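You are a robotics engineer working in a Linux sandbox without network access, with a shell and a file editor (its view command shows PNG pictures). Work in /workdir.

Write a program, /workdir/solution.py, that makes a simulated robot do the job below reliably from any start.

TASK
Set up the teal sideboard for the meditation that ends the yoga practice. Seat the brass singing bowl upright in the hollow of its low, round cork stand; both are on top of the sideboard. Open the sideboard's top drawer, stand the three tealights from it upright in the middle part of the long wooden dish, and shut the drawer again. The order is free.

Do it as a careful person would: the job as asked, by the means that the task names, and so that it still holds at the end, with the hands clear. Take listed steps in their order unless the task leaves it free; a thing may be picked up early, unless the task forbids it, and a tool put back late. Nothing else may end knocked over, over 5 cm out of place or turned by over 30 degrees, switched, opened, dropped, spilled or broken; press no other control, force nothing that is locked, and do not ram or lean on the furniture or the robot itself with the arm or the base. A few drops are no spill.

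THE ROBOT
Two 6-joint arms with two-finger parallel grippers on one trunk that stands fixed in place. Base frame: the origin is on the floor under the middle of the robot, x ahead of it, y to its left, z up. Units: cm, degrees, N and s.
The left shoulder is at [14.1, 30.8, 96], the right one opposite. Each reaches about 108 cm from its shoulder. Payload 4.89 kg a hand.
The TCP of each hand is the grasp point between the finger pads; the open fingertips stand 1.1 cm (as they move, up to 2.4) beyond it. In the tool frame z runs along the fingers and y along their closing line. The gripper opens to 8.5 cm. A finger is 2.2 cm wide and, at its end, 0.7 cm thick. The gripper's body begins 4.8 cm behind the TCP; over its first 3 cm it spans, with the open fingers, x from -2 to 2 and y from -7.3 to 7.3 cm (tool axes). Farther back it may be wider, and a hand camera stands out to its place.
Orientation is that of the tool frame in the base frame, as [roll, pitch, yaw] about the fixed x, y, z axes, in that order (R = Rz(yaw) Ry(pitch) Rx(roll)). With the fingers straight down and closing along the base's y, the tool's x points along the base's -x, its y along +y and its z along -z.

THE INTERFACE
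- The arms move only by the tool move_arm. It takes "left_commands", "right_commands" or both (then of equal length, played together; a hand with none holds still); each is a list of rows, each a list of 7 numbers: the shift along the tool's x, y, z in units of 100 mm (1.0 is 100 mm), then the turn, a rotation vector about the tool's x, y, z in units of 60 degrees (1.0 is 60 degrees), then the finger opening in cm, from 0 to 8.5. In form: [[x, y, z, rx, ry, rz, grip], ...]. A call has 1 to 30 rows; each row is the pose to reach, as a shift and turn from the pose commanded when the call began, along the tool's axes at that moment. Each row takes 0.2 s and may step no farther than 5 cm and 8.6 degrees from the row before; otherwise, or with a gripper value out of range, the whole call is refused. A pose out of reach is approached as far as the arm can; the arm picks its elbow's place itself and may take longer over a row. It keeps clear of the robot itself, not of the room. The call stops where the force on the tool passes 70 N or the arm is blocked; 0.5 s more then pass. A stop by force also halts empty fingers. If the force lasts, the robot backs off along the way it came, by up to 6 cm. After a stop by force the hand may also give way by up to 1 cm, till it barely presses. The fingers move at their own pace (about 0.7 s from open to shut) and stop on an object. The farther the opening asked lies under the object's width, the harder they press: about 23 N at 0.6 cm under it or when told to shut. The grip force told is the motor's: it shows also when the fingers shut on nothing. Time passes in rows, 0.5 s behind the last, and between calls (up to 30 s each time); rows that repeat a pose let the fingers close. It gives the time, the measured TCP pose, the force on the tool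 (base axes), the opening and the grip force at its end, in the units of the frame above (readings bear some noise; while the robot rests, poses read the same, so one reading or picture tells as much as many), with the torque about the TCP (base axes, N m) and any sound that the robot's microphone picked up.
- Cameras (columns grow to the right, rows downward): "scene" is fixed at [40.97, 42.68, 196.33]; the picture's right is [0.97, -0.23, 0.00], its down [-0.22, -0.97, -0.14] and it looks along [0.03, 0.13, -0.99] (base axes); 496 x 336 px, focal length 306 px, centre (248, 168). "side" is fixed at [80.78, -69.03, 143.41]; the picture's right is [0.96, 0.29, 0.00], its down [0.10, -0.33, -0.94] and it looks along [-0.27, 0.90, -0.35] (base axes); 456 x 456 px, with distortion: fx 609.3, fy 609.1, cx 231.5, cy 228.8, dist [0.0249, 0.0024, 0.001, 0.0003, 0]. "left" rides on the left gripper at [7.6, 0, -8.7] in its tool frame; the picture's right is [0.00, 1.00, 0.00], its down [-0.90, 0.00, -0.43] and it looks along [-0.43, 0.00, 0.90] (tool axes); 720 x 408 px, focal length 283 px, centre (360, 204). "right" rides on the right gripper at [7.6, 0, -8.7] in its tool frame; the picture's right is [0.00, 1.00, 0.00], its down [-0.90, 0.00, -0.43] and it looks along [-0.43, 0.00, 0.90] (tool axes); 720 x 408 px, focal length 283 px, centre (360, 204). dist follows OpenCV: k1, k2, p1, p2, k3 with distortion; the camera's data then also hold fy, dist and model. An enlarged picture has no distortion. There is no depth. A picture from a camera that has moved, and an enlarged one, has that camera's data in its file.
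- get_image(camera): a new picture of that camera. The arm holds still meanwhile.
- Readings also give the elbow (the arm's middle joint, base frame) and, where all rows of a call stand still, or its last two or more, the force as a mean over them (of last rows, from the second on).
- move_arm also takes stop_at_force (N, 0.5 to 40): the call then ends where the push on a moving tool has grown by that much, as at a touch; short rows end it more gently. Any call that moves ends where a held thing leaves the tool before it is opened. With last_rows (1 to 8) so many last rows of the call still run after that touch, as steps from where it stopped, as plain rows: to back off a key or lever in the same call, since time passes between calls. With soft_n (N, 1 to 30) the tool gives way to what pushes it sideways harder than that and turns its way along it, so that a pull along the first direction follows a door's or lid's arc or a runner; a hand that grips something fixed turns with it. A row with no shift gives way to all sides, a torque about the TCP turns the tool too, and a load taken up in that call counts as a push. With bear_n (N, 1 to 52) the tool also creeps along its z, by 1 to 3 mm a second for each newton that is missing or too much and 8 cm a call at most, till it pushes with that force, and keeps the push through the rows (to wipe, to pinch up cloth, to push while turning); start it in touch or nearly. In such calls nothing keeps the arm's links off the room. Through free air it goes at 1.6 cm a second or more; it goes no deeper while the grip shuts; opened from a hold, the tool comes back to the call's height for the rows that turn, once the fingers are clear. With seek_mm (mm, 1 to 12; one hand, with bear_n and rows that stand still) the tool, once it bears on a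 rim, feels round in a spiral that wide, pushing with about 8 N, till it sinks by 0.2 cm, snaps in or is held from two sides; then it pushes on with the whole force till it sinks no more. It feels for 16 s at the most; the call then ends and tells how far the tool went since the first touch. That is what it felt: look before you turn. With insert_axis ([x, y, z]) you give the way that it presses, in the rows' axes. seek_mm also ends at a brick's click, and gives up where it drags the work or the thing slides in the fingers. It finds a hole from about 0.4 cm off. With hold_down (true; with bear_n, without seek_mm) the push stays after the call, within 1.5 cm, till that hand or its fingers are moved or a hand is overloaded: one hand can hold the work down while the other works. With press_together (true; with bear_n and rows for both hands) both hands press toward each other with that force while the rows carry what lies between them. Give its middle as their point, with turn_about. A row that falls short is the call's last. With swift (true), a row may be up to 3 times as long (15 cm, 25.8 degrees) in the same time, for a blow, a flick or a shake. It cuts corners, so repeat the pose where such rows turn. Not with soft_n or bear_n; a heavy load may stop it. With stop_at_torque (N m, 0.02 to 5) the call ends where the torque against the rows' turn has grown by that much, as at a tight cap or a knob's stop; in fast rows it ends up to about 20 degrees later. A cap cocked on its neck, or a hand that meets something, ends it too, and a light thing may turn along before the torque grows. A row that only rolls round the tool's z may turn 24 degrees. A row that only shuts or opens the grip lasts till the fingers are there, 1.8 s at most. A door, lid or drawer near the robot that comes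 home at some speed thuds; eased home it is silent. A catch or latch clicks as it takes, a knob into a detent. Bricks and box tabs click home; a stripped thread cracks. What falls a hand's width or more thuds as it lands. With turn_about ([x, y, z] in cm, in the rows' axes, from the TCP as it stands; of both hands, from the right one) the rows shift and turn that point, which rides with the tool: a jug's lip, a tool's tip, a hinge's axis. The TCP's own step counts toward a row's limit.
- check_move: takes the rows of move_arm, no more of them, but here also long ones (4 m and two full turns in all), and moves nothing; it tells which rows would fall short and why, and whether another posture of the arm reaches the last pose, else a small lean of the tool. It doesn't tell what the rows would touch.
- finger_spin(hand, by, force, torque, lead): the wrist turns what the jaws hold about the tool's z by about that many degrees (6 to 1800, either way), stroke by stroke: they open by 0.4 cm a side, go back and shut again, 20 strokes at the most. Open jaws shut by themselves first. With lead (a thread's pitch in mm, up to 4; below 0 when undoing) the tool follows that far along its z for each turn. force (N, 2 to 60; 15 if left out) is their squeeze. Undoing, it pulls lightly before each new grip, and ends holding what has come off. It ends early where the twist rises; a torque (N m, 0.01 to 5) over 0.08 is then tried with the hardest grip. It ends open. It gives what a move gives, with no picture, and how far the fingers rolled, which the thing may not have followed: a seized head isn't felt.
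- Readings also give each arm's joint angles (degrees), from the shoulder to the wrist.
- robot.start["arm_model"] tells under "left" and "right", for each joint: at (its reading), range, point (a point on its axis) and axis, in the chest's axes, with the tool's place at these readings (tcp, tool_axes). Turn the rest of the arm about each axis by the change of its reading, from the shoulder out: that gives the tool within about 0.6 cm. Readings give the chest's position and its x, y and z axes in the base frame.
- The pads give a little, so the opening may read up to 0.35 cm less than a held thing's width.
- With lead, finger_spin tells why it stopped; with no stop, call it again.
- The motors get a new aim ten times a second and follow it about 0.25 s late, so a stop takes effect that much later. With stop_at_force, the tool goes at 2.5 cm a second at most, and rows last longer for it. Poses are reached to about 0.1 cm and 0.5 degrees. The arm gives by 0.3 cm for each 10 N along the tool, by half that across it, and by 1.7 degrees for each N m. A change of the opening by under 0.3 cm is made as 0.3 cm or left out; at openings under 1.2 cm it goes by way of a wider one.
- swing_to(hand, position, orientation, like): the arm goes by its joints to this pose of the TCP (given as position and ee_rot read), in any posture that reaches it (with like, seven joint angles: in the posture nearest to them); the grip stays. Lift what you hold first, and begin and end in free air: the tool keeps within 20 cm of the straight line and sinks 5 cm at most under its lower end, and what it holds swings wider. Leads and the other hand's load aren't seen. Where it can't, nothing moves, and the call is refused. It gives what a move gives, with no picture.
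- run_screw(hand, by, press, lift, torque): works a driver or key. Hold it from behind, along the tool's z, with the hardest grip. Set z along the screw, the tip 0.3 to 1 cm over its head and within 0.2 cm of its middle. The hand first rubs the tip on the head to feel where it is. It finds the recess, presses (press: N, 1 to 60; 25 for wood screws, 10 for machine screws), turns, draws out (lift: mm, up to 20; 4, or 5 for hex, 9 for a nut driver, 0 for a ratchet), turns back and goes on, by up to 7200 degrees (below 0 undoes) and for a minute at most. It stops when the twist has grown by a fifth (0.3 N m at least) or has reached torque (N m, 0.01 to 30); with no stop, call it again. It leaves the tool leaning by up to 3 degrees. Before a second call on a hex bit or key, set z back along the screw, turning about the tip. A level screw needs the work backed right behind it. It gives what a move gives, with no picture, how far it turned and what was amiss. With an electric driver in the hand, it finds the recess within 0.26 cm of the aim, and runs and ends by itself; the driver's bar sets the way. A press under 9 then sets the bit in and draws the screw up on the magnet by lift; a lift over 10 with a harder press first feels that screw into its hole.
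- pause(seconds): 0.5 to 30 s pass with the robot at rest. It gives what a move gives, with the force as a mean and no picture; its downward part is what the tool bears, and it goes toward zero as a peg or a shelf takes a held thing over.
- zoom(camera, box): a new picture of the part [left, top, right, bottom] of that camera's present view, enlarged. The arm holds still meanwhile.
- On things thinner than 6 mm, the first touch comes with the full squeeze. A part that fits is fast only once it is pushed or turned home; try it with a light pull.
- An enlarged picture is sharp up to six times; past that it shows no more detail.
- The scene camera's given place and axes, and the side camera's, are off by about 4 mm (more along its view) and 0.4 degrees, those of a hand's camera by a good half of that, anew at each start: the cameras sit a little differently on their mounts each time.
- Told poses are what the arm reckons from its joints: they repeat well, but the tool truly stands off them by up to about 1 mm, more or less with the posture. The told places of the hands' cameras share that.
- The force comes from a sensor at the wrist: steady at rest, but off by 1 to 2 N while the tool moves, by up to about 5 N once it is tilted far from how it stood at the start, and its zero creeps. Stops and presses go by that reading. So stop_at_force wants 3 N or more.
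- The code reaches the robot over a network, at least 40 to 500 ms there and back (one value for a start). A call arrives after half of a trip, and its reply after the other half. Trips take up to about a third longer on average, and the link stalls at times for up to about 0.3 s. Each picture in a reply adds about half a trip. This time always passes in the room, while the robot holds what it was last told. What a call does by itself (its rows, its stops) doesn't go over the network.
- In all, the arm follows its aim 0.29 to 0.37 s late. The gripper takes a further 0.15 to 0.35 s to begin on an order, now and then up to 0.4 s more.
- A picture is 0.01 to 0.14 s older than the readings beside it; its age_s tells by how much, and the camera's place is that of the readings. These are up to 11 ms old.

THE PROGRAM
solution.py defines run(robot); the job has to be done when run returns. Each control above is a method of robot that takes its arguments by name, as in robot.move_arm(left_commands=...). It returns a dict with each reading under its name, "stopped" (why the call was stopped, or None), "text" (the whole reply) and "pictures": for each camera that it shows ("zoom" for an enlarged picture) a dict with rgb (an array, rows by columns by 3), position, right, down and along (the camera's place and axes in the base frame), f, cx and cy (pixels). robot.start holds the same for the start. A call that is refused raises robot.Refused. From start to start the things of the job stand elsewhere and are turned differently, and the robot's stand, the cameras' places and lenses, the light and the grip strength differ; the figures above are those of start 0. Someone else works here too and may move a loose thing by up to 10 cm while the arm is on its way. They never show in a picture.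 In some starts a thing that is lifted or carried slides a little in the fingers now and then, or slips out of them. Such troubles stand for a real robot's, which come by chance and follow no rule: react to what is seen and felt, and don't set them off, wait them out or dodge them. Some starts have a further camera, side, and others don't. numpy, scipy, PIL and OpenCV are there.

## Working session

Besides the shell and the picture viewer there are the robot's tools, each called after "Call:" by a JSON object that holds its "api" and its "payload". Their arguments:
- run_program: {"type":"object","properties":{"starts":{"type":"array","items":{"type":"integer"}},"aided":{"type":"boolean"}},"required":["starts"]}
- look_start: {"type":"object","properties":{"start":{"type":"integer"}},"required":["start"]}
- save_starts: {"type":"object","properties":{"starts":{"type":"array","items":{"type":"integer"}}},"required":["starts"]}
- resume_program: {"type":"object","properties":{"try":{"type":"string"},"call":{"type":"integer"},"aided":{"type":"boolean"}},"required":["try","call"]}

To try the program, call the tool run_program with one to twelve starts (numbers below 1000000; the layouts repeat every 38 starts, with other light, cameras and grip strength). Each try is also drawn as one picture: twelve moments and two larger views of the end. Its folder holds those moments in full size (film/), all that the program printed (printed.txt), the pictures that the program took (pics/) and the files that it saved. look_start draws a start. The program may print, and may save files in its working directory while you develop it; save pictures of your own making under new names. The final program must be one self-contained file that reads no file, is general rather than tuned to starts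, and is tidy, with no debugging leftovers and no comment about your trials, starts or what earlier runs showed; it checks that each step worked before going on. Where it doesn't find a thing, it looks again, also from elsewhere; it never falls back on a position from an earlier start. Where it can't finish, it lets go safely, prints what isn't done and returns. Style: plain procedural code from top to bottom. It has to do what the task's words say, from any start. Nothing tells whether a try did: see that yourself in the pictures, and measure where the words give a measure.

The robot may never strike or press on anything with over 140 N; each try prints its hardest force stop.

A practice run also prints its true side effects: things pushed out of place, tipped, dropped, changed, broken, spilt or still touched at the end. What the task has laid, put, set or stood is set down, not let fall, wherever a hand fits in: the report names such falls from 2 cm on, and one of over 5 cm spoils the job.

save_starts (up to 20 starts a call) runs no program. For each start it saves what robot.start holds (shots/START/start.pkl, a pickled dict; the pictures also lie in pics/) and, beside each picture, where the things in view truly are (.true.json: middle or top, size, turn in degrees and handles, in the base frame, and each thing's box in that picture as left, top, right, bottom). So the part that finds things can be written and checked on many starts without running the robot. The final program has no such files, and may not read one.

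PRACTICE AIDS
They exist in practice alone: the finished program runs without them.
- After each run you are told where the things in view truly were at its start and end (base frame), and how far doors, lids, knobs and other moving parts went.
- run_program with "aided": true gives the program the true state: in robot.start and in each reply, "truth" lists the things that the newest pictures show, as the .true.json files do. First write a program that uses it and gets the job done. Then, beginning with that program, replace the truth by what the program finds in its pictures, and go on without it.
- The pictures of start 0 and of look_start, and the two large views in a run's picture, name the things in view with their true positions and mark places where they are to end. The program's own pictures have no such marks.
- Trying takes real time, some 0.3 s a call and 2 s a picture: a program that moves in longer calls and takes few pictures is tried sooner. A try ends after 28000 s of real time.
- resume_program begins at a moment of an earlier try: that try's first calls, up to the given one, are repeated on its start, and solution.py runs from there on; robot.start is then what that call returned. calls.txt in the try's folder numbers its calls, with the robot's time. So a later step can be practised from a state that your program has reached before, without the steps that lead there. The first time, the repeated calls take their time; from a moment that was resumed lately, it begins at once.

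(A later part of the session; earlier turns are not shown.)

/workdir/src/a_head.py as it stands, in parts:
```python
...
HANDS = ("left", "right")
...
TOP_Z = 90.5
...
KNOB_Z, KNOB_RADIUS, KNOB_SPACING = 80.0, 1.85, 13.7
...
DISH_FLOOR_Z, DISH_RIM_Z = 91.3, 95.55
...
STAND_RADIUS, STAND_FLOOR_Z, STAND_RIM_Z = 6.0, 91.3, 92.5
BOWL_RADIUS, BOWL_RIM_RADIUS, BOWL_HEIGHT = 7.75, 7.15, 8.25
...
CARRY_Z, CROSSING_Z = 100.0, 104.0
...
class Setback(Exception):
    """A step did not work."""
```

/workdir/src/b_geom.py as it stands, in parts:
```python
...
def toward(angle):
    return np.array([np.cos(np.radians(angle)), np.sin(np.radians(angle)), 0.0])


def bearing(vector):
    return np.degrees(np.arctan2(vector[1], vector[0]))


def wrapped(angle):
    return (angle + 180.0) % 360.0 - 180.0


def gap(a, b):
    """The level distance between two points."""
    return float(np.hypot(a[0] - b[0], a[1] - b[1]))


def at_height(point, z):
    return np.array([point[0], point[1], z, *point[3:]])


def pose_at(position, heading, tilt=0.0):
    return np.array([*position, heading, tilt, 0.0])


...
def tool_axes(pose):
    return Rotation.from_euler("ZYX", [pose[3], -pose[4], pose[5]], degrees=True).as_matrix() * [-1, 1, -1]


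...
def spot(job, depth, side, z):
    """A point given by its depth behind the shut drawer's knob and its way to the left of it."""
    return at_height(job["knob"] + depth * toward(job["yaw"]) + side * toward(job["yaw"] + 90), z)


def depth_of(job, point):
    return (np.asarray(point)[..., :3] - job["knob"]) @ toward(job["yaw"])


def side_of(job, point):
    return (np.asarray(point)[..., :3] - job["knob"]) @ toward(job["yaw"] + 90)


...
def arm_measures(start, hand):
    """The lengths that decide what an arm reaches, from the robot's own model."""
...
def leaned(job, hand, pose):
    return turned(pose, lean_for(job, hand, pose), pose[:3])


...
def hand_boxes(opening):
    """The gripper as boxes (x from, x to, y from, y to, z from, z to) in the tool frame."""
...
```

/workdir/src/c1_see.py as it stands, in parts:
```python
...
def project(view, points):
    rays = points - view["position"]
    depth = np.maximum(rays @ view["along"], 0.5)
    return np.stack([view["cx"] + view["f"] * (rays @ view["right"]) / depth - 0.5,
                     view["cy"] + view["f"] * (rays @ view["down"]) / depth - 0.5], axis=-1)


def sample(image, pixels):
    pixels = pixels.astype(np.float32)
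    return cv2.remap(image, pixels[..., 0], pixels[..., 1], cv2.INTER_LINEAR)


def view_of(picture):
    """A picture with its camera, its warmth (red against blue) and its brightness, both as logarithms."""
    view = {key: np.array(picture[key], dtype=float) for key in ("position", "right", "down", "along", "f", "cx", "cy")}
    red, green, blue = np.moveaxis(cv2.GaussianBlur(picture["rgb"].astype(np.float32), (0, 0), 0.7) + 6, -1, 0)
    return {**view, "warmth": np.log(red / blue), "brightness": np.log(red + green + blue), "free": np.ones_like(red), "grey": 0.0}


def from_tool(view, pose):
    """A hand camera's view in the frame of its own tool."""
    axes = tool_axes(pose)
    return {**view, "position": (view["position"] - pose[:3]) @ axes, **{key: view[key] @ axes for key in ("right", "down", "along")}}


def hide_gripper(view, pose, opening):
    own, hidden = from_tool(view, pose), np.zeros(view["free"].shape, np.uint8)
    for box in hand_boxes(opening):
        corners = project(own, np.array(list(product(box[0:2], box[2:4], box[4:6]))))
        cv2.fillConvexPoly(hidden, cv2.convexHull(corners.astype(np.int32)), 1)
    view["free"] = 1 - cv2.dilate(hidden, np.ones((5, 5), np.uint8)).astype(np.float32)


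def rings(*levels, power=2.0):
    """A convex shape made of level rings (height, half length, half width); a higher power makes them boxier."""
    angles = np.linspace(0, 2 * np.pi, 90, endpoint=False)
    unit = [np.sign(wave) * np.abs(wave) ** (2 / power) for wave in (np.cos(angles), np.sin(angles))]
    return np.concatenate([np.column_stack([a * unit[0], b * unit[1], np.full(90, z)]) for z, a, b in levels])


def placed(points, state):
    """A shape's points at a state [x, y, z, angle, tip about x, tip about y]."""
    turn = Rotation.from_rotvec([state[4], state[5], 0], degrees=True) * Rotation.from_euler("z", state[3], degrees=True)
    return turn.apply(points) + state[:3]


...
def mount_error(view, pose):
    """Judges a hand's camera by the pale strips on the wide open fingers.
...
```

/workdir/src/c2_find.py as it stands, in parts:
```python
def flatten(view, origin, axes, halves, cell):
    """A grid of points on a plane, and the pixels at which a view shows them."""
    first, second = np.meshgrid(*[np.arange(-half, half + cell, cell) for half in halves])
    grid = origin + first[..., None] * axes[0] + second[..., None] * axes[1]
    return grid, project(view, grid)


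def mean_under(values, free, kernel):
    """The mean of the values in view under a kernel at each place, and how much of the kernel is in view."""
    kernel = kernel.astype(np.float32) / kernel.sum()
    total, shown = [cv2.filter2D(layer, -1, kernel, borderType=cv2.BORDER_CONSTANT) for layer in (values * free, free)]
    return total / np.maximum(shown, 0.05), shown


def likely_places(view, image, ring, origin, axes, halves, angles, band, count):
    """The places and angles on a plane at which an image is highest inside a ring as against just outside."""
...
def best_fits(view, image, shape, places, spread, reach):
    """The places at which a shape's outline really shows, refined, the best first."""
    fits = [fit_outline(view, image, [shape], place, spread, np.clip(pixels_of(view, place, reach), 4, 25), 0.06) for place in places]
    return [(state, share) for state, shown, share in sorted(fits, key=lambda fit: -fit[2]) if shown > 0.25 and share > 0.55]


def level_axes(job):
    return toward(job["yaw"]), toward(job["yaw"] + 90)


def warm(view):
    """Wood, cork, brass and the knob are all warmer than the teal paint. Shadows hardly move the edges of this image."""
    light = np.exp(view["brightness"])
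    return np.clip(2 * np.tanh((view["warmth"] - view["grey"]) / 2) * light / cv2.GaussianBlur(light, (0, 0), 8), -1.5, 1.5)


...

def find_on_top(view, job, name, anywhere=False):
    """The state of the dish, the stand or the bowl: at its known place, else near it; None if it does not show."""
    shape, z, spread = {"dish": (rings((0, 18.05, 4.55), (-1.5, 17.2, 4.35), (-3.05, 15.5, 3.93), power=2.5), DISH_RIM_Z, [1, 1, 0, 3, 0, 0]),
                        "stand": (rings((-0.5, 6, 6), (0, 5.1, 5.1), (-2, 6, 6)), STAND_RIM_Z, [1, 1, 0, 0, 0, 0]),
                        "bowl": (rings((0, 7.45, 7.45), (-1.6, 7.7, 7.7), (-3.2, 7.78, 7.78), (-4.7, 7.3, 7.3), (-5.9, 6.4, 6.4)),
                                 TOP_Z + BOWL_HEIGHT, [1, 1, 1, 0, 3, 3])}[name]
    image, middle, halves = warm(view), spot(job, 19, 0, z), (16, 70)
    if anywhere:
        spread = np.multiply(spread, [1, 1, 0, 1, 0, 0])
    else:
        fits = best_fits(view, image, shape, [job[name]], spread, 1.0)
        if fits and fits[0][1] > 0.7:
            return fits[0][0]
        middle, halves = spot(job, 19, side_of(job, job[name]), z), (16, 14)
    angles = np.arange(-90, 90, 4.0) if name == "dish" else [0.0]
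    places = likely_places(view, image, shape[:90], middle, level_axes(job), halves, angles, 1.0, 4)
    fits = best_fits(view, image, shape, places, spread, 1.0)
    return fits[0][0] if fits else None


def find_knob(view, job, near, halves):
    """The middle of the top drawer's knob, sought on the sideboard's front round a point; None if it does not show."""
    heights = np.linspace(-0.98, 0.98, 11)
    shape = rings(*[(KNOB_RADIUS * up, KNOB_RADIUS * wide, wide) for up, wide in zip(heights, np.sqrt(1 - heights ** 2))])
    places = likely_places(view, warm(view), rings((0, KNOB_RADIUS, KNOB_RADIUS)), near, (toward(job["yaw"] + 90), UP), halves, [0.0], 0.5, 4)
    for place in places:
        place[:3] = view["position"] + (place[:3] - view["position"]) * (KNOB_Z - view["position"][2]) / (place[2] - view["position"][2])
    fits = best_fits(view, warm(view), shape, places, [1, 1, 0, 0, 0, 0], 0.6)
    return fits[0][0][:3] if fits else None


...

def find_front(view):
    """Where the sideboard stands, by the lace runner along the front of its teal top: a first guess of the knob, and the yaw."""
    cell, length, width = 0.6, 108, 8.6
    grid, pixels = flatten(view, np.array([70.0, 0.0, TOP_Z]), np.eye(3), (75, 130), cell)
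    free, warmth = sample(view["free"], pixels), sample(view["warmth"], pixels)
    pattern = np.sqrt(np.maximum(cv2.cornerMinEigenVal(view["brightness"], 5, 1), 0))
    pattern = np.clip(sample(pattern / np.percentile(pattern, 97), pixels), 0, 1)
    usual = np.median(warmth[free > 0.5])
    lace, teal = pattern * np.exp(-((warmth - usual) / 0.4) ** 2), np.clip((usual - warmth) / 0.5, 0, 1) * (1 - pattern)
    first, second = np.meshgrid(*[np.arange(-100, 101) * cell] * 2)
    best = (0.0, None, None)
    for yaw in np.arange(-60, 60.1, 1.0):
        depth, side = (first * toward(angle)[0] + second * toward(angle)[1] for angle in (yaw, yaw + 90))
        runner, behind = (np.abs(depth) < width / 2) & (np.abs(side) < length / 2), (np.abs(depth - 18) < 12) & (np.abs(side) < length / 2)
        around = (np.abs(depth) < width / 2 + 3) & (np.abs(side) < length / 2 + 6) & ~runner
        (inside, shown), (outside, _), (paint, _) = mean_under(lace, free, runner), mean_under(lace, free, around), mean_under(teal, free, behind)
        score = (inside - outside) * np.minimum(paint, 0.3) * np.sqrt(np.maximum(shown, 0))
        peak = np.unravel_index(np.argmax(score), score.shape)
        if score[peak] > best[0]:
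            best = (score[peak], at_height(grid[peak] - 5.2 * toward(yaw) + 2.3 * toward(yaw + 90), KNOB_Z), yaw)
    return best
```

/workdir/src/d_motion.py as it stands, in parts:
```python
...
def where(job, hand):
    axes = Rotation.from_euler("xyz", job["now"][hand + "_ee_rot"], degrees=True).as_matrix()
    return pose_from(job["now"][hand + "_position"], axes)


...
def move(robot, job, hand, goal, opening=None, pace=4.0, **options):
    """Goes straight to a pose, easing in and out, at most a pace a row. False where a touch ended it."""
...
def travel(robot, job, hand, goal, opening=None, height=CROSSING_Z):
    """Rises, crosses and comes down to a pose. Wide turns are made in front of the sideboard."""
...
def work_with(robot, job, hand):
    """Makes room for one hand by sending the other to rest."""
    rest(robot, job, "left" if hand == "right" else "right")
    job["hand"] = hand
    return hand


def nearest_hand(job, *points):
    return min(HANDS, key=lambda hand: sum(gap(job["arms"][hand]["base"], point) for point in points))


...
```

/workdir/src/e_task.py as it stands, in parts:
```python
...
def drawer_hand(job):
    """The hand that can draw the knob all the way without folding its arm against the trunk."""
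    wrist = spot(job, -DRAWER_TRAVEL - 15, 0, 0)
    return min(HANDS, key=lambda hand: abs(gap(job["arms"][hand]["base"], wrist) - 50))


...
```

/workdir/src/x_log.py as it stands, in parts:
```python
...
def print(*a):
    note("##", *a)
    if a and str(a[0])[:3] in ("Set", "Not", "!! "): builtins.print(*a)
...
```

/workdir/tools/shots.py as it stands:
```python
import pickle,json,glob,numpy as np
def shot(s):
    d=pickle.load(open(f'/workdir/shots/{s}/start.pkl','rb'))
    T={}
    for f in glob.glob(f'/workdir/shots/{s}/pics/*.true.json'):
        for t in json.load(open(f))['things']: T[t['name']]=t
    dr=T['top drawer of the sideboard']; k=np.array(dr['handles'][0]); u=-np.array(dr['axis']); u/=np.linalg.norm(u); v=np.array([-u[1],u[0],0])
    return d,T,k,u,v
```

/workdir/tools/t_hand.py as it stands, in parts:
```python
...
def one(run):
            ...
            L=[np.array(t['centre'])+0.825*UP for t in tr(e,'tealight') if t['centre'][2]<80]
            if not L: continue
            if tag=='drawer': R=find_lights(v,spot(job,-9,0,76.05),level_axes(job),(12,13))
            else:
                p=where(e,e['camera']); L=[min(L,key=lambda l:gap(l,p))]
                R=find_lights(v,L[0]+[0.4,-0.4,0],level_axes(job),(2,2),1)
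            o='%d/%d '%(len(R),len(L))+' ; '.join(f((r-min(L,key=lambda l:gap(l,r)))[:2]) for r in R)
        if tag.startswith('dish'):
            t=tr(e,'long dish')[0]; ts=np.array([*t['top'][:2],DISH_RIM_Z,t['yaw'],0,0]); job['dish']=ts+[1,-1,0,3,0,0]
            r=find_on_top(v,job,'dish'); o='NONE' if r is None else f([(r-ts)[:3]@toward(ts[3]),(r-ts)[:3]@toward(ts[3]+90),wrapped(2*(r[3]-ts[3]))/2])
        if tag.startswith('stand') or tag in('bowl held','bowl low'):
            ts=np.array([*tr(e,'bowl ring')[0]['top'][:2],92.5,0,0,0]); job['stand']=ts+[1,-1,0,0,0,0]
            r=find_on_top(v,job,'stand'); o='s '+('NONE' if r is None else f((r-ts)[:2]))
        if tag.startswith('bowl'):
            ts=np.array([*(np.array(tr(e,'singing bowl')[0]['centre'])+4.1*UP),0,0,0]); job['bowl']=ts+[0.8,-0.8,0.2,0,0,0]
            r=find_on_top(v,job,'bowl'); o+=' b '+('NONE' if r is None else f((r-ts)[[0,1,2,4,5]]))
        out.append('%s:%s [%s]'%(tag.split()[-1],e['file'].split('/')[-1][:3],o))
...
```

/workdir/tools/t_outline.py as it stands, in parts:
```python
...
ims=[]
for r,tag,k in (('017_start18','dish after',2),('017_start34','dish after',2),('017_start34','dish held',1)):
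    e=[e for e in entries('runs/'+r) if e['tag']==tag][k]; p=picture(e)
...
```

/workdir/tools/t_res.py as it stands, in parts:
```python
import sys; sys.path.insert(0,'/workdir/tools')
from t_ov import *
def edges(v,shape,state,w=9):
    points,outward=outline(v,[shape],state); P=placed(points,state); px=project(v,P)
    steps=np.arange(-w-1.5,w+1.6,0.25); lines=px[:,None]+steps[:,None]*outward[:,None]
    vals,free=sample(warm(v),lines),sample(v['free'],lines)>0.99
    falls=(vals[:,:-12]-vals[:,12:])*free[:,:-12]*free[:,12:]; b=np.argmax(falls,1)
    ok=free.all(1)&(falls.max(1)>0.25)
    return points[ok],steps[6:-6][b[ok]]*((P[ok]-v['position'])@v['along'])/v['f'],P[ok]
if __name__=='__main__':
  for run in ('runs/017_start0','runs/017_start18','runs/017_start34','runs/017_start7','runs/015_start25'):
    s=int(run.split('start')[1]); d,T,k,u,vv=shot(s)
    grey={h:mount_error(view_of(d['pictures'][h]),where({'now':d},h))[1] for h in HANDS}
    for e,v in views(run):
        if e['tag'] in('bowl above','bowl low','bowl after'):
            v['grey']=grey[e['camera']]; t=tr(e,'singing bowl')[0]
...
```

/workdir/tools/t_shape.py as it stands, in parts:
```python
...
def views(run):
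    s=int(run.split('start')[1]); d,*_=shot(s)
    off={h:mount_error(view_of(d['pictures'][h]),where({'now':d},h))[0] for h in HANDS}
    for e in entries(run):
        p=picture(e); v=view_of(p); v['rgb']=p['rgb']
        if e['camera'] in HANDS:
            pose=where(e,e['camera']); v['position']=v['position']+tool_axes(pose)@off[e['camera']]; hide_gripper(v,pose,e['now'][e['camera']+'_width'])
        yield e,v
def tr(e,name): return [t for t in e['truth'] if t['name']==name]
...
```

```bash
cd /workdir; sed -i 's/(0, 7.45, 7.45), (-1.6, 7.7, 7.7), (-3.2, 7.78, 7.78), (-4.7, 7.3, 7.3), (-5.9, 6.4, 6.4)/(0, 7.62, 7.62), (-1.6, 7.66, 7.66), (-3.2, 7.58, 7.58), (-4.7, 7.1, 7.1), (-5.9, 6.2, 6.2)/' src/c2_find.py tools/t_ov.py
cat > tools/t_res2.py <<'E'
import sys; sys.path.insert(0,'/workdir/tools')
from t_res import *
DISH=rings((0, 18.05, 4.55), (-1.5, 17.2, 4.35), (-3.05, 15.5, 3.93), power=2.5)
for run in ('runs/017_start0','runs/017_start18','runs/017_start34','runs/017_start7'):
    s=int(run.split('start')[1]); d,T,k,u,vv=shot(s); n=0
    grey={h:mount_error(view_of(d['pictures'][h]),where({'now':d},h))[1] for h in HANDS}
    for e,v in views(run):
        if e['tag'] in('dish after','stand','bowl after') and tr(e,'long dish'):
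            v['grey']=grey[e['camera']]; t=tr(e,'long dish')[0]
            ts=np.array([*t['top'][:2],DISH_RIM_Z,t['yaw'],0,0]); c=v['position']-ts[:3]
            pts,r,P=edges(v,DISH,ts,7); near=np.sign(c@toward(ts[3]+90))
            o=''
            for sg in(1,-1):
                o+=' | '
                for a,b in((-19,-16.5),(-16.5,-12),(-12,-4),(-4,4),(4,12),(12,16.5),(16.5,19)):
                    m=(pts[:,0]>=a)&(pts[:,0]<b)&(pts[:,1]*near*sg>0)
                    o+='%5.2f/%.0f'%(np.median(r[m]),-np.median(pts[m,2])) if m.sum()>1 else '      .'
            print('%2d'%s,'cam %5.1f %5.1f %4.1f'%(c@toward(ts[3]),c@toward(ts[3]+90),c[2]),o)
print(t)
E
python3 tools/t_res2.py;  OMP_NUM_THREADS=1 python3 tools/t_hand.py bowl runs/017_start* runs/015_start25
```

```text
 0 cam  -6.2 -10.6 15.3  |  0.26/-0 0.25/1 0.37/3 0.32/3 0.37/3 0.28/0      . |  0.20/-0 0.15/-0 0.07/-0 0.05/-0 0.02/-0 0.00/-0-0.05/-0
 0 cam   5.9  -7.1 18.2  |  0.18/-0 0.15/-0 0.11/-0 0.14/2 0.17/-0 0.28/-0 0.20/-0 |  0.20/-0 0.20/-0 0.11/-0 0.11/-0 0.07/-0 0.11/-0 0.09/-0
 0 cam -14.1  12.6 20.5  |       .      .      .      .-0.06/2 0.04/0      . |       .      .      .      .      .      .      .
 0 cam -13.4   9.2 20.4  |       . 0.12/2-0.02/2-0.08/2 0.02/1-0.00/-0      . |       .      .      . 0.16/-0 0.21/-0      .      .
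 0 cam  -2.7  11.8 22.9  |       .      .      .-0.24/3-0.13/2 0.10/-0 0.01/-0 |       .      .      .      . 0.14/-0      . 0.08/-0
18 cam  -5.9  -8.7 16.5  |       . 0.09/2 0.23/2 0.25/2 0.24/2 0.28/-0      . |       .      . 0.03/-0 0.09/-0 0.00/-0-0.02/-0      .
18 cam   5.1  -9.8 15.2  |       .      .      . 0.29/3 0.37/3 0.32/1 0.21/-0 |       .      . 0.03/-0 0.00/-0 0.04/-0 0.07/-0 0.05/-0
18 cam   0.0  -7.8 17.1  |       .      . 0.12/1 0.16/2 0.22/2 0.29/-0 0.06/-0 |       .      .-0.02/-0 0.06/-0 0.05/-0 0.05/-0-0.02/-0
18 cam   8.3  18.2 19.3  |       .      .      .      . 0.40/3 0.56/2 0.34/1 |       .      .      .-0.03/-0-0.04/-0      .      .
18 cam   7.2  18.4 19.4  |       .      .      .      . 0.43/3 0.56/2      . |       .      .      .-0.07/-0-0.07/-0      .      .
18 cam   9.9   7.8 21.8  |       .      .      .      . 0.23/1 0.25/-0 0.20/-0 |       .      . 0.03/-0 0.06/-0 0.09/-0 0.18/-0 0.18/-0
34 cam  -6.2  -7.9 17.0  |  0.13/-0 0.20/-0 0.16/2 0.10/2 0.06/1 0.09/-0      . |  0.07/-0 0.07/-0 0.04/-0 0.04/-0 0.07/-0 0.12/-0 0.09/-0
34 cam   5.6  -6.8 17.9  |  0.16/-0 0.19/-0 0.16/-0 0.12/-0 0.08/-0 0.14/-0 0.12/-0 |  0.05/-0 0.06/-0 0.02/-0-0.02/-0 0.05/-0 0.17/-0 0.12/-0
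34 cam  -0.2 -10.1 14.9  |  0.09/-0 0.18/1 0.30/3 0.22/3 0.22/3 0.10/0 0.06/-0 |  0.05/-0 0.05/-0 0.04/-0 0.04/-0 0.09/-0 0.14/-0 0.08/-0
34 cam -15.8  11.5 19.7  |       .      .      .      . 0.02/2      .      . |       .      .      .      .      .      .      .
34 cam -15.9   9.3 19.6  |       . 0.15/2      .-0.05/2 0.12/1      .      . |       .      .      . 0.09/-0      .      .      .
34 cam  -5.1  11.8 22.1  |       .      .-0.02/2-0.22/3-0.07/2 0.14/-0 0.08/-0 |       .      .      .      . 0.11/-0      . 0.13/-0
 7 cam  -6.2  -7.4 16.6  |  0.17/-0 0.22/-0 0.20/2 0.14/2 0.14/-0 0.21/-0      . |  0.03/-0 0.02/-0-0.04/-0-0.05/-0-0.02/-0 0.02/-0-0.03/-0
 7 cam   5.9  -9.0 15.2  |       . 0.21/-0 0.19/2 0.33/3 0.29/2 0.21/0 0.12/-0 | -0.01/-0 0.01/-0-0.04/-0-0.02/-0-0.02/-0 0.03/-0 0.01/-0
 7 cam -15.9   9.7 20.0  |       . 0.17/2-0.08/2      . 0.11/1      .      . |       .      .      . 0.10/-0      .      .      .
 7 cam -15.8   9.3 20.0  |       . 0.21/2-0.04/2-0.02/2 0.11/0      .      . |       .      .      . 0.07/-0      .      .      .
 7 cam  -5.1  11.8 22.5  |       .      .      .      .-0.02/2 0.15/-0 0.07/-0 |       .      .      .      . 0.10/-0      . 0.12/-0
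{'name': 'long dish', 'top': [73.2, -4.5, 91.3], 'size': [17.4, 4.4], 'yaw': -90.0}
runs/017_start0 above:149 [ b -0.05 0.09 -0.22 0.74 -0.77] above:153 [ b -0.05 0.11 -0.15 0.67 -0.39] low:156 [s 0.21 -0.09 b -0.08 0.04 -0.28 1.64 -1.48] held:159 [s 0.17 -0.09 b -0.15 -0.00 -0.68 3.00 -4.82] over:162 [ b -0.08 0.27 -1.00 3.62 -5.67] after:167 [ b -0.08 0.05 -0.25 0.24 -0.36]
runs/017_start18 above:161 [ b 0.00 0.16 -0.07 0.18 0.12] above:164 [ b 0.02 0.14 -0.16 0.79 -0.45] low:168 [s 0.07 -0.14 b 0.04 0.10 -0.45 0.54 -3.06] held:171 [s 0.12 -0.11 b 0.02 0.11 -0.47 0.88 -3.54] over:173 [ b 0.57 -0.23 -5.95 8.33 2.28] after:179 [ b -0.03 0.24 -0.34 -0.41 -0.51]
runs/017_start34 above:142 [ b -0.01 -0.02 -0.14 -0.03 -0.51] above:145 [ b 0.01 -0.02 -0.18 0.33 -0.62] low:148 [s -0.02 -0.35 b -0.00 -0.03 -0.22 0.87 -1.07] held:152 [s 0.08 -0.33 b -0.64 0.16 -5.78 -4.76 -1.73] over:154 [ b 0.27 2.72 -6.38 0.18 -1.89] after:160 [ b -0.05 -0.08 -0.15 1.40 -0.49]
runs/017_start7 above:165 [ b 0.04 0.06 -0.25 0.25 -0.82] above:168 [ b 0.05 0.09 -0.23 0.15 -0.57] low:172 [s 0.15 -0.17 b 0.03 0.06 -0.41 0.22 -2.38] held:175 [s 0.16 -0.14 b 0.09 0.13 -0.50 -0.63 -2.01] over:177 [ b 0.05 0.19 -6.33 6.88 3.59] after:183 [ b -0.01 0.15 -0.26 -0.89 -0.29]
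runs/015_start25 above:053 [ b -0.00 0.06 -0.08 0.42 -0.67] above:057 [ b -0.05 0.06 -0.12 0.70 -1.09] low:060 [s -0.03 -0.35 b -0.05 0.03 -0.39 0.88 -3.46] held:064 [s 0.02 -0.31 b -0.07 0.11 -0.56 0.30 -4.07] over:067 [ b -0.09 2.81 -7.10 3.97 -4.95] after:073 [ b -0.04 0.12 -0.11 -0.66 -0.05]
```

```bash
cd /workdir; cat > tools/t_front.py <<'E'
import sys; sys.path.insert(0,'/workdir/tools')
exec(''.join(open('/workdir/src/'+f).read() for f in ('a_head.py','b_geom.py','c1_see.py','c2_find.py','d_motion.py')))
from shots import *
import time
def one(s):
    d,T,k,u,v=shot(s); t0=time.time()
    view=view_of(d['pictures']['scene']); sc,kn,yaw=find_front(view)
    return s,sc,(kn-k)@u,(kn-k)@v,yaw-bearing(u),time.time()-t0
if __name__=='__main__':
    from multiprocessing import Pool
    cv2.setNumThreads(1)
    R=np.array(Pool(2).map(one,eval(sys.argv[1])))
    bad=(abs(R[:,2])>2)|(abs(R[:,3])>3)|(abs(R[:,4])>1.5)
    print(np.round(R[bad],2)); print('good: score',np.round(np.percentile(R[~bad,1],[0,10,50,100]),3),'mean',R[~bad,2:].mean(0).round(2),'sd',R[~bad,2:].std(0).round(2))
E
OMP_NUM_THREADS=1 python3 tools/t_front.py "list(range(77))+[107]"
```

```text
[[ 1.000e+01  4.000e-02 -2.109e+01 -6.351e+01 -1.400e+01  4.050e+00]
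 [ 1.600e+01  8.000e-02  1.400e+00  1.430e+01  0.000e+00  3.900e+00]
 [ 2.600e+01  1.300e-01  8.000e-01  5.700e+00  0.000e+00  4.180e+00]
 [ 5.200e+01  1.400e-01  7.600e-01 -2.359e+01  1.000e+00  4.300e+00]
 [ 6.200e+01  7.000e-02 -4.800e-01  4.712e+01  2.000e+00  3.830e+00]
 [ 6.300e+01  8.000e-02  8.000e-01  1.930e+01  0.000e+00  3.840e+00]
 [ 7.200e+01  6.000e-02 -5.228e+01 -6.299e+01 -3.800e+01  3.850e+00]
 [ 7.500e+01  5.000e-02 -5.482e+01 -6.659e+01 -3.400e+01  3.680e+00]]
good: score [0.045 0.07  0.131 0.177] mean [ 0.5   0.18 -0.04  3.96] sd [0.5  0.76 0.31 0.28]
```

```bash
cd /workdir; cat > tools/t_front2.py <<'E'
import sys; sys.path.insert(0,'/workdir/tools')
exec(''.join(open('/workdir/src/'+f).read() for f in ('a_head.py','b_geom.py','c1_see.py','c2_find.py','d_motion.py')))
from shots import *
ims=[]
for s in (10,52,62,72,75,63):
    d,T,k,u,v=shot(s); p=d['pictures']['scene']; view=view_of(p)
    pattern = np.sqrt(np.maximum(cv2.cornerMinEigenVal(view["brightness"], 5, 1), 0)); pattern=np.clip(pattern/np.percentile(pattern,97),0,1)
    usual=np.median(view['warmth'])
    lace, teal = pattern * np.exp(-((view['warmth'] - usual) / 0.4) ** 2), np.clip((usual - view['warmth']) / 0.5, 0, 1) * (1 - pattern)
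    ims.append(np.hstack([p['rgb'][...,::-1],(np.dstack([teal,lace,lace])*255).astype(np.uint8)]))
cv2.imwrite('view/m.png',cv2.resize(np.vstack([np.hstack(ims[i:i+2]) for i in(0,2,4)]),None,fx=0.85,fy=0.85,interpolation=cv2.INTER_AREA))
E
python3 tools/t_front2.py
```

```text
(no output)
```

View /workdir/view/m.png

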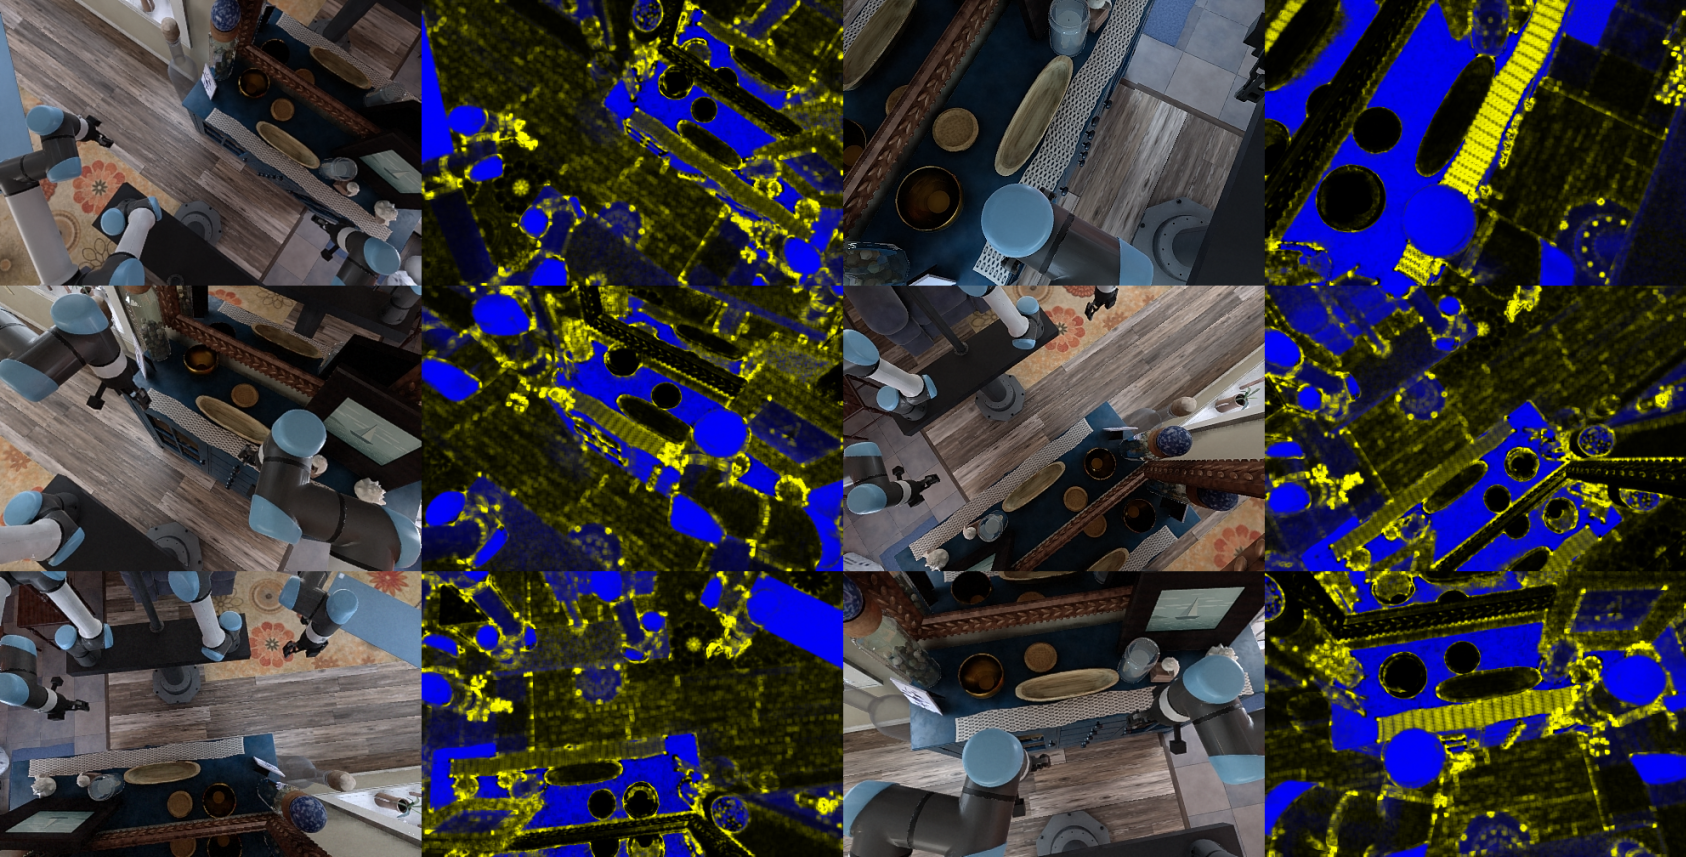

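```bash
cd /workdir; python3 - <<'E'
s=open('src/c2_find.py').read()
s=s[:s.index('def find_front')]+'''def find_front(view):
    """Where the sideboard stands, by the lace runner along the front of its dark teal top: a first guess of the knob, and the yaw."""
    cell, length, width = 0.8, 108, 8.6
    grid, pixels = flatten(view, np.array([70.0, 0.0, TOP_Z]), np.eye(3), (75, 130), cell)
    free, warmth, brightness = [sample(view[key], pixels) for key in ("free", "warmth", "brightness")]
    warmth, brightness = warmth - np.median(warmth[free > 0.5]), brightness - np.median(brightness[free > 0.5])
    pattern = sample(np.sqrt(np.maximum(cv2.cornerMinEigenVal(view["brightness"], 5, 1), 0)), pixels)
    pattern = cv2.morphologyEx(np.clip(pattern / np.median(pattern[free > 0.5]) / 3 - 0.3, 0, 1), cv2.MORPH_OPEN, np.ones((5, 5)))
    lace = pattern * np.exp(-(warmth / 0.4) ** 2) * np.clip(2 * brightness + 1, 0, 1)
    teal = np.clip(-warmth / 0.5, 0, 1) * np.clip(-2 * brightness, 0, 1)
    first, second = np.meshgrid(*[np.arange(-85, 86) * cell] * 2)
    best = (0.0, None, None)
    for yaw in np.arange(-60, 60.1, 1.0):
        depth, side = (first * toward(angle)[0] + second * toward(angle)[1] for angle in (yaw, yaw + 90))
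        runner, behind = (np.abs(depth) < width / 2) & (np.abs(side) < length / 2), (np.abs(depth - 18) < 12) & (np.abs(side) < length / 2)
        around = (np.abs(depth) < width / 2 + 3) & (np.abs(side) < length / 2 + 10) & ~runner
        (inside, shown), (outside, _), (paint, _) = mean_under(lace - teal, free, runner), mean_under(lace - teal, free, around), mean_under(teal, free, behind)
        score = (inside - outside) * np.minimum(paint, 0.3) * np.sqrt(np.maximum(shown, 0))
        peak = np.unravel_index(np.argmax(score), score.shape)
        if score[peak] > best[0]:
            best = (score[peak], at_height(grid[peak] - 5.7 * toward(yaw) + 2.1 * toward(yaw + 90), KNOB_Z), yaw)
    return best
'''
open('src/c2_find.py','w').write(s)
E
sed -i 's/    print(np.round(R\[bad\],2))/    np.set_printoptions(suppress=True); print(np.round(R[bad],2))/' tools/t_front.py
OMP_NUM_THREADS=1 python3 tools/t_front.py "list(range(77))+[107]"
```

```text
[[  0.     0.13  -0.04 -11.9    0.     2.74]
 [  2.     0.19   0.34  11.8   -1.     2.67]
 [  3.     0.1    0.3   -4.3    0.     2.54]
 [  8.     0.17  36.5   30.3    0.     2.68]
 [ 11.     0.08  -0.3   -4.9    0.     2.78]
 [ 12.     0.13   0.94  19.2   -1.     2.65]
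 [ 20.     0.17   0.34   8.    -1.     2.61]
 [ 26.     0.17   0.5   15.3    0.     2.63]
 [ 28.     0.17  36.3   28.1    0.     2.68]
 [ 29.     0.25  -0.26  18.2   -1.     2.52]
 [ 30.     0.09  -2.36 -19.7  -15.     2.67]
 [ 32.     0.17  36.34   9.8   -1.     2.69]
 [ 34.     0.2    0.1   -4.7    0.     2.7 ]
 [ 36.     0.16   0.54   7.4   -1.     2.66]
 [ 39.     0.22  -0.3   11.1    0.     2.49]
 [ 40.     0.12  -0.42   0.7   -2.     2.49]
 [ 42.     0.16  -0.5   -5.1    0.     2.66]
 [ 44.     0.13  36.5   40.5    0.     2.8 ]
 [ 47.     0.19  -0.3   19.9    0.     2.64]
 [ 48.     0.12   0.9   -8.1    0.     2.73]
 [ 49.     0.17  36.46   2.2    1.     2.74]
 [ 50.     0.16   0.14  23.2   -1.     2.52]
 [ 55.     0.13  36.9    3.7    0.     2.59]
 [ 60.     0.11   0.54  -4.    -1.     2.82]
 [ 61.     0.17   0.34  11.    -1.     2.69]
 [ 62.     0.08   0.5    5.3    0.     2.62]
 [ 63.     0.12   0.5   35.9    0.     2.65]
 [ 64.     0.15  -0.26   8.2   -1.     2.76]
 [ 67.     0.25  -0.3   19.7    0.     2.77]
 [ 69.     0.19  36.73  10.16   0.     2.7 ]
 [ 70.     0.13   1.1  -15.1    0.     2.74]
 [ 72.     0.16  36.1   24.1    0.     2.77]
 [ 73.     0.17   0.3   -9.1    0.     2.75]
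 [ 74.     0.13   0.5   -6.3    0.     2.73]
 [ 75.     0.13  35.5   17.3    0.     2.68]
 [107.     0.11   0.03  -0.39  -2.     2.78]]
good: score [0.12  0.138 0.192 0.258] mean [ 0.12 -0.53  0.    2.66] sd [0.48 0.79 0.22 0.1 ]
```

```bash
cd /workdir; sed -i 's/mean_under(lace - teal, free, runner), mean_under(lace - teal, free, around)/mean_under(lace, free, runner), mean_under(lace, free, around)/' src/c2_find.py
OMP_NUM_THREADS=1 python3 tools/t_front.py "list(range(77))+[107]"
```

```text
[[ 11.     0.02  -0.3   -4.9    0.     2.66]
 [ 12.     0.07   0.1   19.1    0.     2.5 ]
 [ 16.     0.05   0.5   14.1    0.     2.55]
 [ 26.     0.1    0.5   14.5    0.     2.69]
 [ 27.     0.1    0.3   19.1    0.     2.7 ]
 [ 47.     0.11  -0.3   12.7    0.     2.74]
 [ 50.     0.09  -0.7   23.1    0.     2.82]
 [ 52.     0.19  -0.3  -24.3    0.     2.77]
 [ 55.     0.06   0.1   22.9    0.     2.62]
 [ 62.     0.03  -1.17  47.5    2.     2.59]
 [ 63.     0.06   0.5   20.7    0.     2.73]
 [ 73.     0.06   0.34  19.8   -1.     2.65]
 [ 75.     0.02   2.49  -2.61   7.     2.67]]
good: score [0.021 0.047 0.117 0.203] mean [-0.03 -0.42  0.02  2.63] sd [0.46 0.83 0.28 0.13]
```

```bash
cd /workdir; mkdir -p old; cp src/*.py old/; python3 - <<'E'
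s=open('src/c1_see.py').read()
old=s[s.index('def hide_gripper'):s.index('def rings')]
new='''def blanked(view, patches):
    """The view without the convex patches that some sets of pixels span."""
    hidden = np.zeros(view["free"].shape, np.uint8)
    for pixels in patches:
        cv2.fillConvexPoly(hidden, cv2.convexHull(pixels.astype(np.int32)), 1)
    return {**view, "free": view["free"] * (1 - cv2.dilate(hidden, np.ones((5, 5), np.uint8)))}


def without_gripper(view, pose, opening):
    own = from_tool(view, pose)
    return blanked(view, [project(own, np.array(list(product(box[0:2], box[2:4], box[4:6])))) for box in hand_boxes(opening)])


'''
s=s.replace(old,new)
open('src/c1_see.py','w').write(s)

s=open('src/c2_find.py').read()
a=s.index('def find_on_top'); b=s.index('def find_knob')
s=s[:a]+'''def shape_of(name):
    """The outline rings of a thing, counted down from the middle of its top."""
    if name == "dish":
        return rings((0, 18.15, 4.63), (-1.5, 17.35, 4.45), (-3.05, 15.6, 4.03), power=2.5)
    if name == "stand":
        return rings((-0.5, 6, 6), (0, 5.1, 5.1), (-2, 6, 6))
    return rings((0, 7.62, 7.62), (-1.6, 7.66, 7.66), (-3.2, 7.58, 7.58), (-4.7, 7.1, 7.1), (-5.9, 6.2, 6.2))


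def find_on_top(view, job, name):
    """The state of the dish, the stand or the bowl, sought where it was and then all over the top; None if it does not show."""
    z, spread = {"dish": (DISH_RIM_Z, [1, 1, 0, 3, 0, 0]), "stand": (STAND_RIM_Z, [1, 1, 0, 0, 0, 0]),
                 "bowl": (TOP_Z + BOWL_HEIGHT, [1, 1, 0.5, 0, 3, 3])}[name]
    if name == "stand":
        view = blanked(view, [project(view, placed(shape_of(other), job[other])) for other in ("dish", "bowl") if other in job])
    image, shape = warm(view), shape_of(name)
    fits = best_fits(view, image, shape, [job[name]], spread, 1.0) if name in job else []
    if not fits or fits[0][1] < 0.75:
        angles = np.arange(-90, 90, 4.0) if name == "dish" else [0.0]
        places = likely_places(view, image, shape[:90], spot(job, 19, 10, z), level_axes(job), (16, 55), angles, 1.0, 4)
        fits += best_fits(view, image, shape, places, spread, 1.0)
    if not fits:
        return None
    state = max(fits, key=lambda fit: fit[1])[0]
    if name in job:
        state[3] = job[name][3] + wrapped(2 * (state[3] - job[name][3])) / 2
    return state


'''+s[b:]
s=s.replace('''    best = (0.0, None, None)
    for yaw in np.arange(-60, 60.1, 1.0):''','''    within_reach = (np.abs(grid[..., 0] - 70) < 28) & (np.abs(grid[..., 1]) < 60)
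    best = (0.0, np.array([55.0, 0.0, KNOB_Z]), 0.0)
    for yaw in np.arange(-60, 60.1, 1.0):''')
s=s.replace("* np.sqrt(np.maximum(shown, 0))\n","* np.sqrt(np.maximum(shown, 0)) * within_reach\n")
s=s.replace("+ 2.1 * toward(yaw + 90)","+ 2.5 * toward(yaw + 90)")
open('src/c2_find.py','w').write(s)
E
cat > src/d2_look.py <<'E'


# ---------------------------------------------------------------- looking

def look(robot, job, hand):
    """What a hand's camera shows now, with its mount corrected and its own gripper blanked."""
    view, pose, width = view_of(robot.get_image(camera=hand)["pictures"][hand]), where(job, hand), job["now"][hand + "_width"]
    if job["mounts"][hand][2] < 0.7 and width > 8.3:
        job["mounts"][hand] = mount_error(view, pose)
    offset, view["grey"], share = job["mounts"][hand]
    if share > 0.5:
        view["position"] += tool_axes(pose) @ offset
    return without_gripper(view, pose, width)


def overview(robot, job, hand, side):
    """A look at the sideboard's top from high over its front edge."""
    travel(robot, job, hand, leaned(job, hand, pose_at(spot(job, 0, side, 130), job["yaw"], 18)), None if job["held"] else 8.5)
    return look(robot, job, hand)


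def locate(robot, job, hand, name, view):
    """Notes where the dish, the stand or the bowl is: by a view, else by overviews from other places. False if the hand had to move."""
    for side in (None, 20, 0, 35):
        state = find_on_top(view if side is None else overview(robot, job, hand, side), job, name)
        if state is not None:
            job[name] = state
            return side is None
    raise Setback(f"the {name} is not to be seen")
E
cat > src/x_log.py <<'E'

# ================= development logging
import pickle, builtins, inspect
LOG = []
TRACE = open("trace.txt", "w")
CALLS = [0]
TRUTH = [[]]
def note(*a):
    builtins.print(*a, file=TRACE, flush=True)
def print(*a):
    note("##", *a)
    builtins.print(*a)
def r2(a): return np.round(a, 2).tolist()
_send = send
def send(robot, job, hand, rows, **options):
    ok = _send(robot, job, hand, rows, **options)
    n = job["now"]; CALLS[0] += 1
    p = where(job, hand)
    uv = (round(float(depth_of(job, p)), 2), round(float(side_of(job, p)), 2)) if "knob" in job else ""
    note(CALLS[0], "t", n["t"], hand[0], len(rows), r2(p), "uv", uv, "F", n[hand + "_ft_force"], "w", n[hand + "_width"], options, n["stopped"] or "", *[l for l in n["text"].split("\n") if "reach" in l or "sound" in l.lower() or "heard" in l])
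    return ok
class Spy:
    def __init__(self, robot): self.robot = robot
    def get_image(self, camera):
        self.reply = self.robot.get_image(camera=camera)
        return self.reply
_look = look
def look(robot, job, hand):
    spy = Spy(robot); view = _look(spy, job, hand); CALLS[0] += 1
    TRUTH[0] = spy.reply.get("truth", [])
    tag = "/".join(f.function for f in inspect.stack()[1:3])
    LOG.append(pickle.loads(pickle.dumps(dict(tag=tag, camera=hand, truth=TRUTH[0], t=spy.reply.get("t"), call=CALLS[0],
               now={k: v for k, v in job["now"].items() if k not in ("pictures", "truth", "arm_model")}, job={k: v for k, v in job.items() if k != "now"}))))
    pickle.dump(LOG, open("log.pkl", "wb"))
    note(CALLS[0], "look", tag)
    return view
def named(name): return [t for t in TRUTH[0] if t["name"] == name]
_find_on_top, _find_knob, _find_lights, _find_front = find_on_top, find_knob, find_lights, find_front
def find_on_top(view, job, name):
    s = _find_on_top(view, job, name); t = named({"dish": "long dish", "stand": "bowl ring", "bowl": "singing bowl"}[name])
    err = ""
    if s is not None and t:
        e = s[:2] - (t[0]["centre"] if name == "bowl" else t[0]["top"])[:2]
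        err = r2([e @ toward(s[3])[:2], e @ toward(s[3] + 90)[:2], wrapped(2 * (s[3] - t[0]["yaw"])) / 2]) if name == "dish" else r2(e)
        if name == "bowl": err = (err, t[0]["centre"][2], t[0]["tilt"])
    note("   F", name, None if s is None else r2(s), "ERR", err)
    return s
def find_knob(view, job, *a):
    s = _find_knob(view, job, *a); t = named("top drawer of the sideboard")
    note("   F knob", None if s is None else r2(s), "ERR", r2(s - t[0]["handles"][0]) if t and s is not None else "")
    return s
def find_lights(view, *a):
    S = _find_lights(view, *a); L = [np.array(t["centre"]) for t in named("tealight")]
    note("   F lights", [r2(s) for s in S], "ERR", [r2((s - min(L, key=lambda l: gap(l, s)))[:2]) for s in S] if L else "", "true", [(t["centre"], t["tilt"]) for t in named("tealight")])
    return S
def find_front(view):
    r = _find_front(view); note("   F front", round(float(r[0]), 3), r2(r[1]), r[2]); return r
E
cat > src/x_probe.py <<'E'

def run(robot):
    job = {"now": robot.start, "arms": {hand: arm_measures(robot.start, hand) for hand in HANDS},
           "opening": dict.fromkeys(HANDS, 8.5), "hand": "left", "held": None, "opened": 0.0}
    job["mounts"] = {hand: mount_error(view_of(robot.start["pictures"][hand]), where(job, hand)) for hand in HANDS}
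    _, job["knob"], job["yaw"] = find_front(view_of(robot.start["pictures"]["scene"]))
    hand = work_with(robot, job, nearest_hand(job, spot(job, 0, 25, 0)))
    view = overview(robot, job, hand, 15)
    _, job["knob"], job["yaw"] = find_front(view)
    overview(robot, job, hand, 35)
    overview(robot, job, hand, 0)
    hand = work_with(robot, job, drawer_hand(job))
    travel(robot, job, hand, pose_at(spot(job, -20, 0, CROSSING_Z), job["yaw"], 35), 8.5)
    look(robot, job, hand)
E
cat > tools/build.sh <<'E'
#!/bin/sh
# build.sh [extra files]: concatenates the sources
cd /workdir/src; cat a_head.py b_geom.py c1_see.py c2_find.py d_motion.py d2_look.py e_task.py "$@" > ../solution.py
E
chmod +x tools/build.sh; tools/build.sh x_log.py x_probe.py; python3 -c "
import os; os.chdir('/tmp'); exec(open('/workdir/solution.py').read())"
```

```text
(no output)
```

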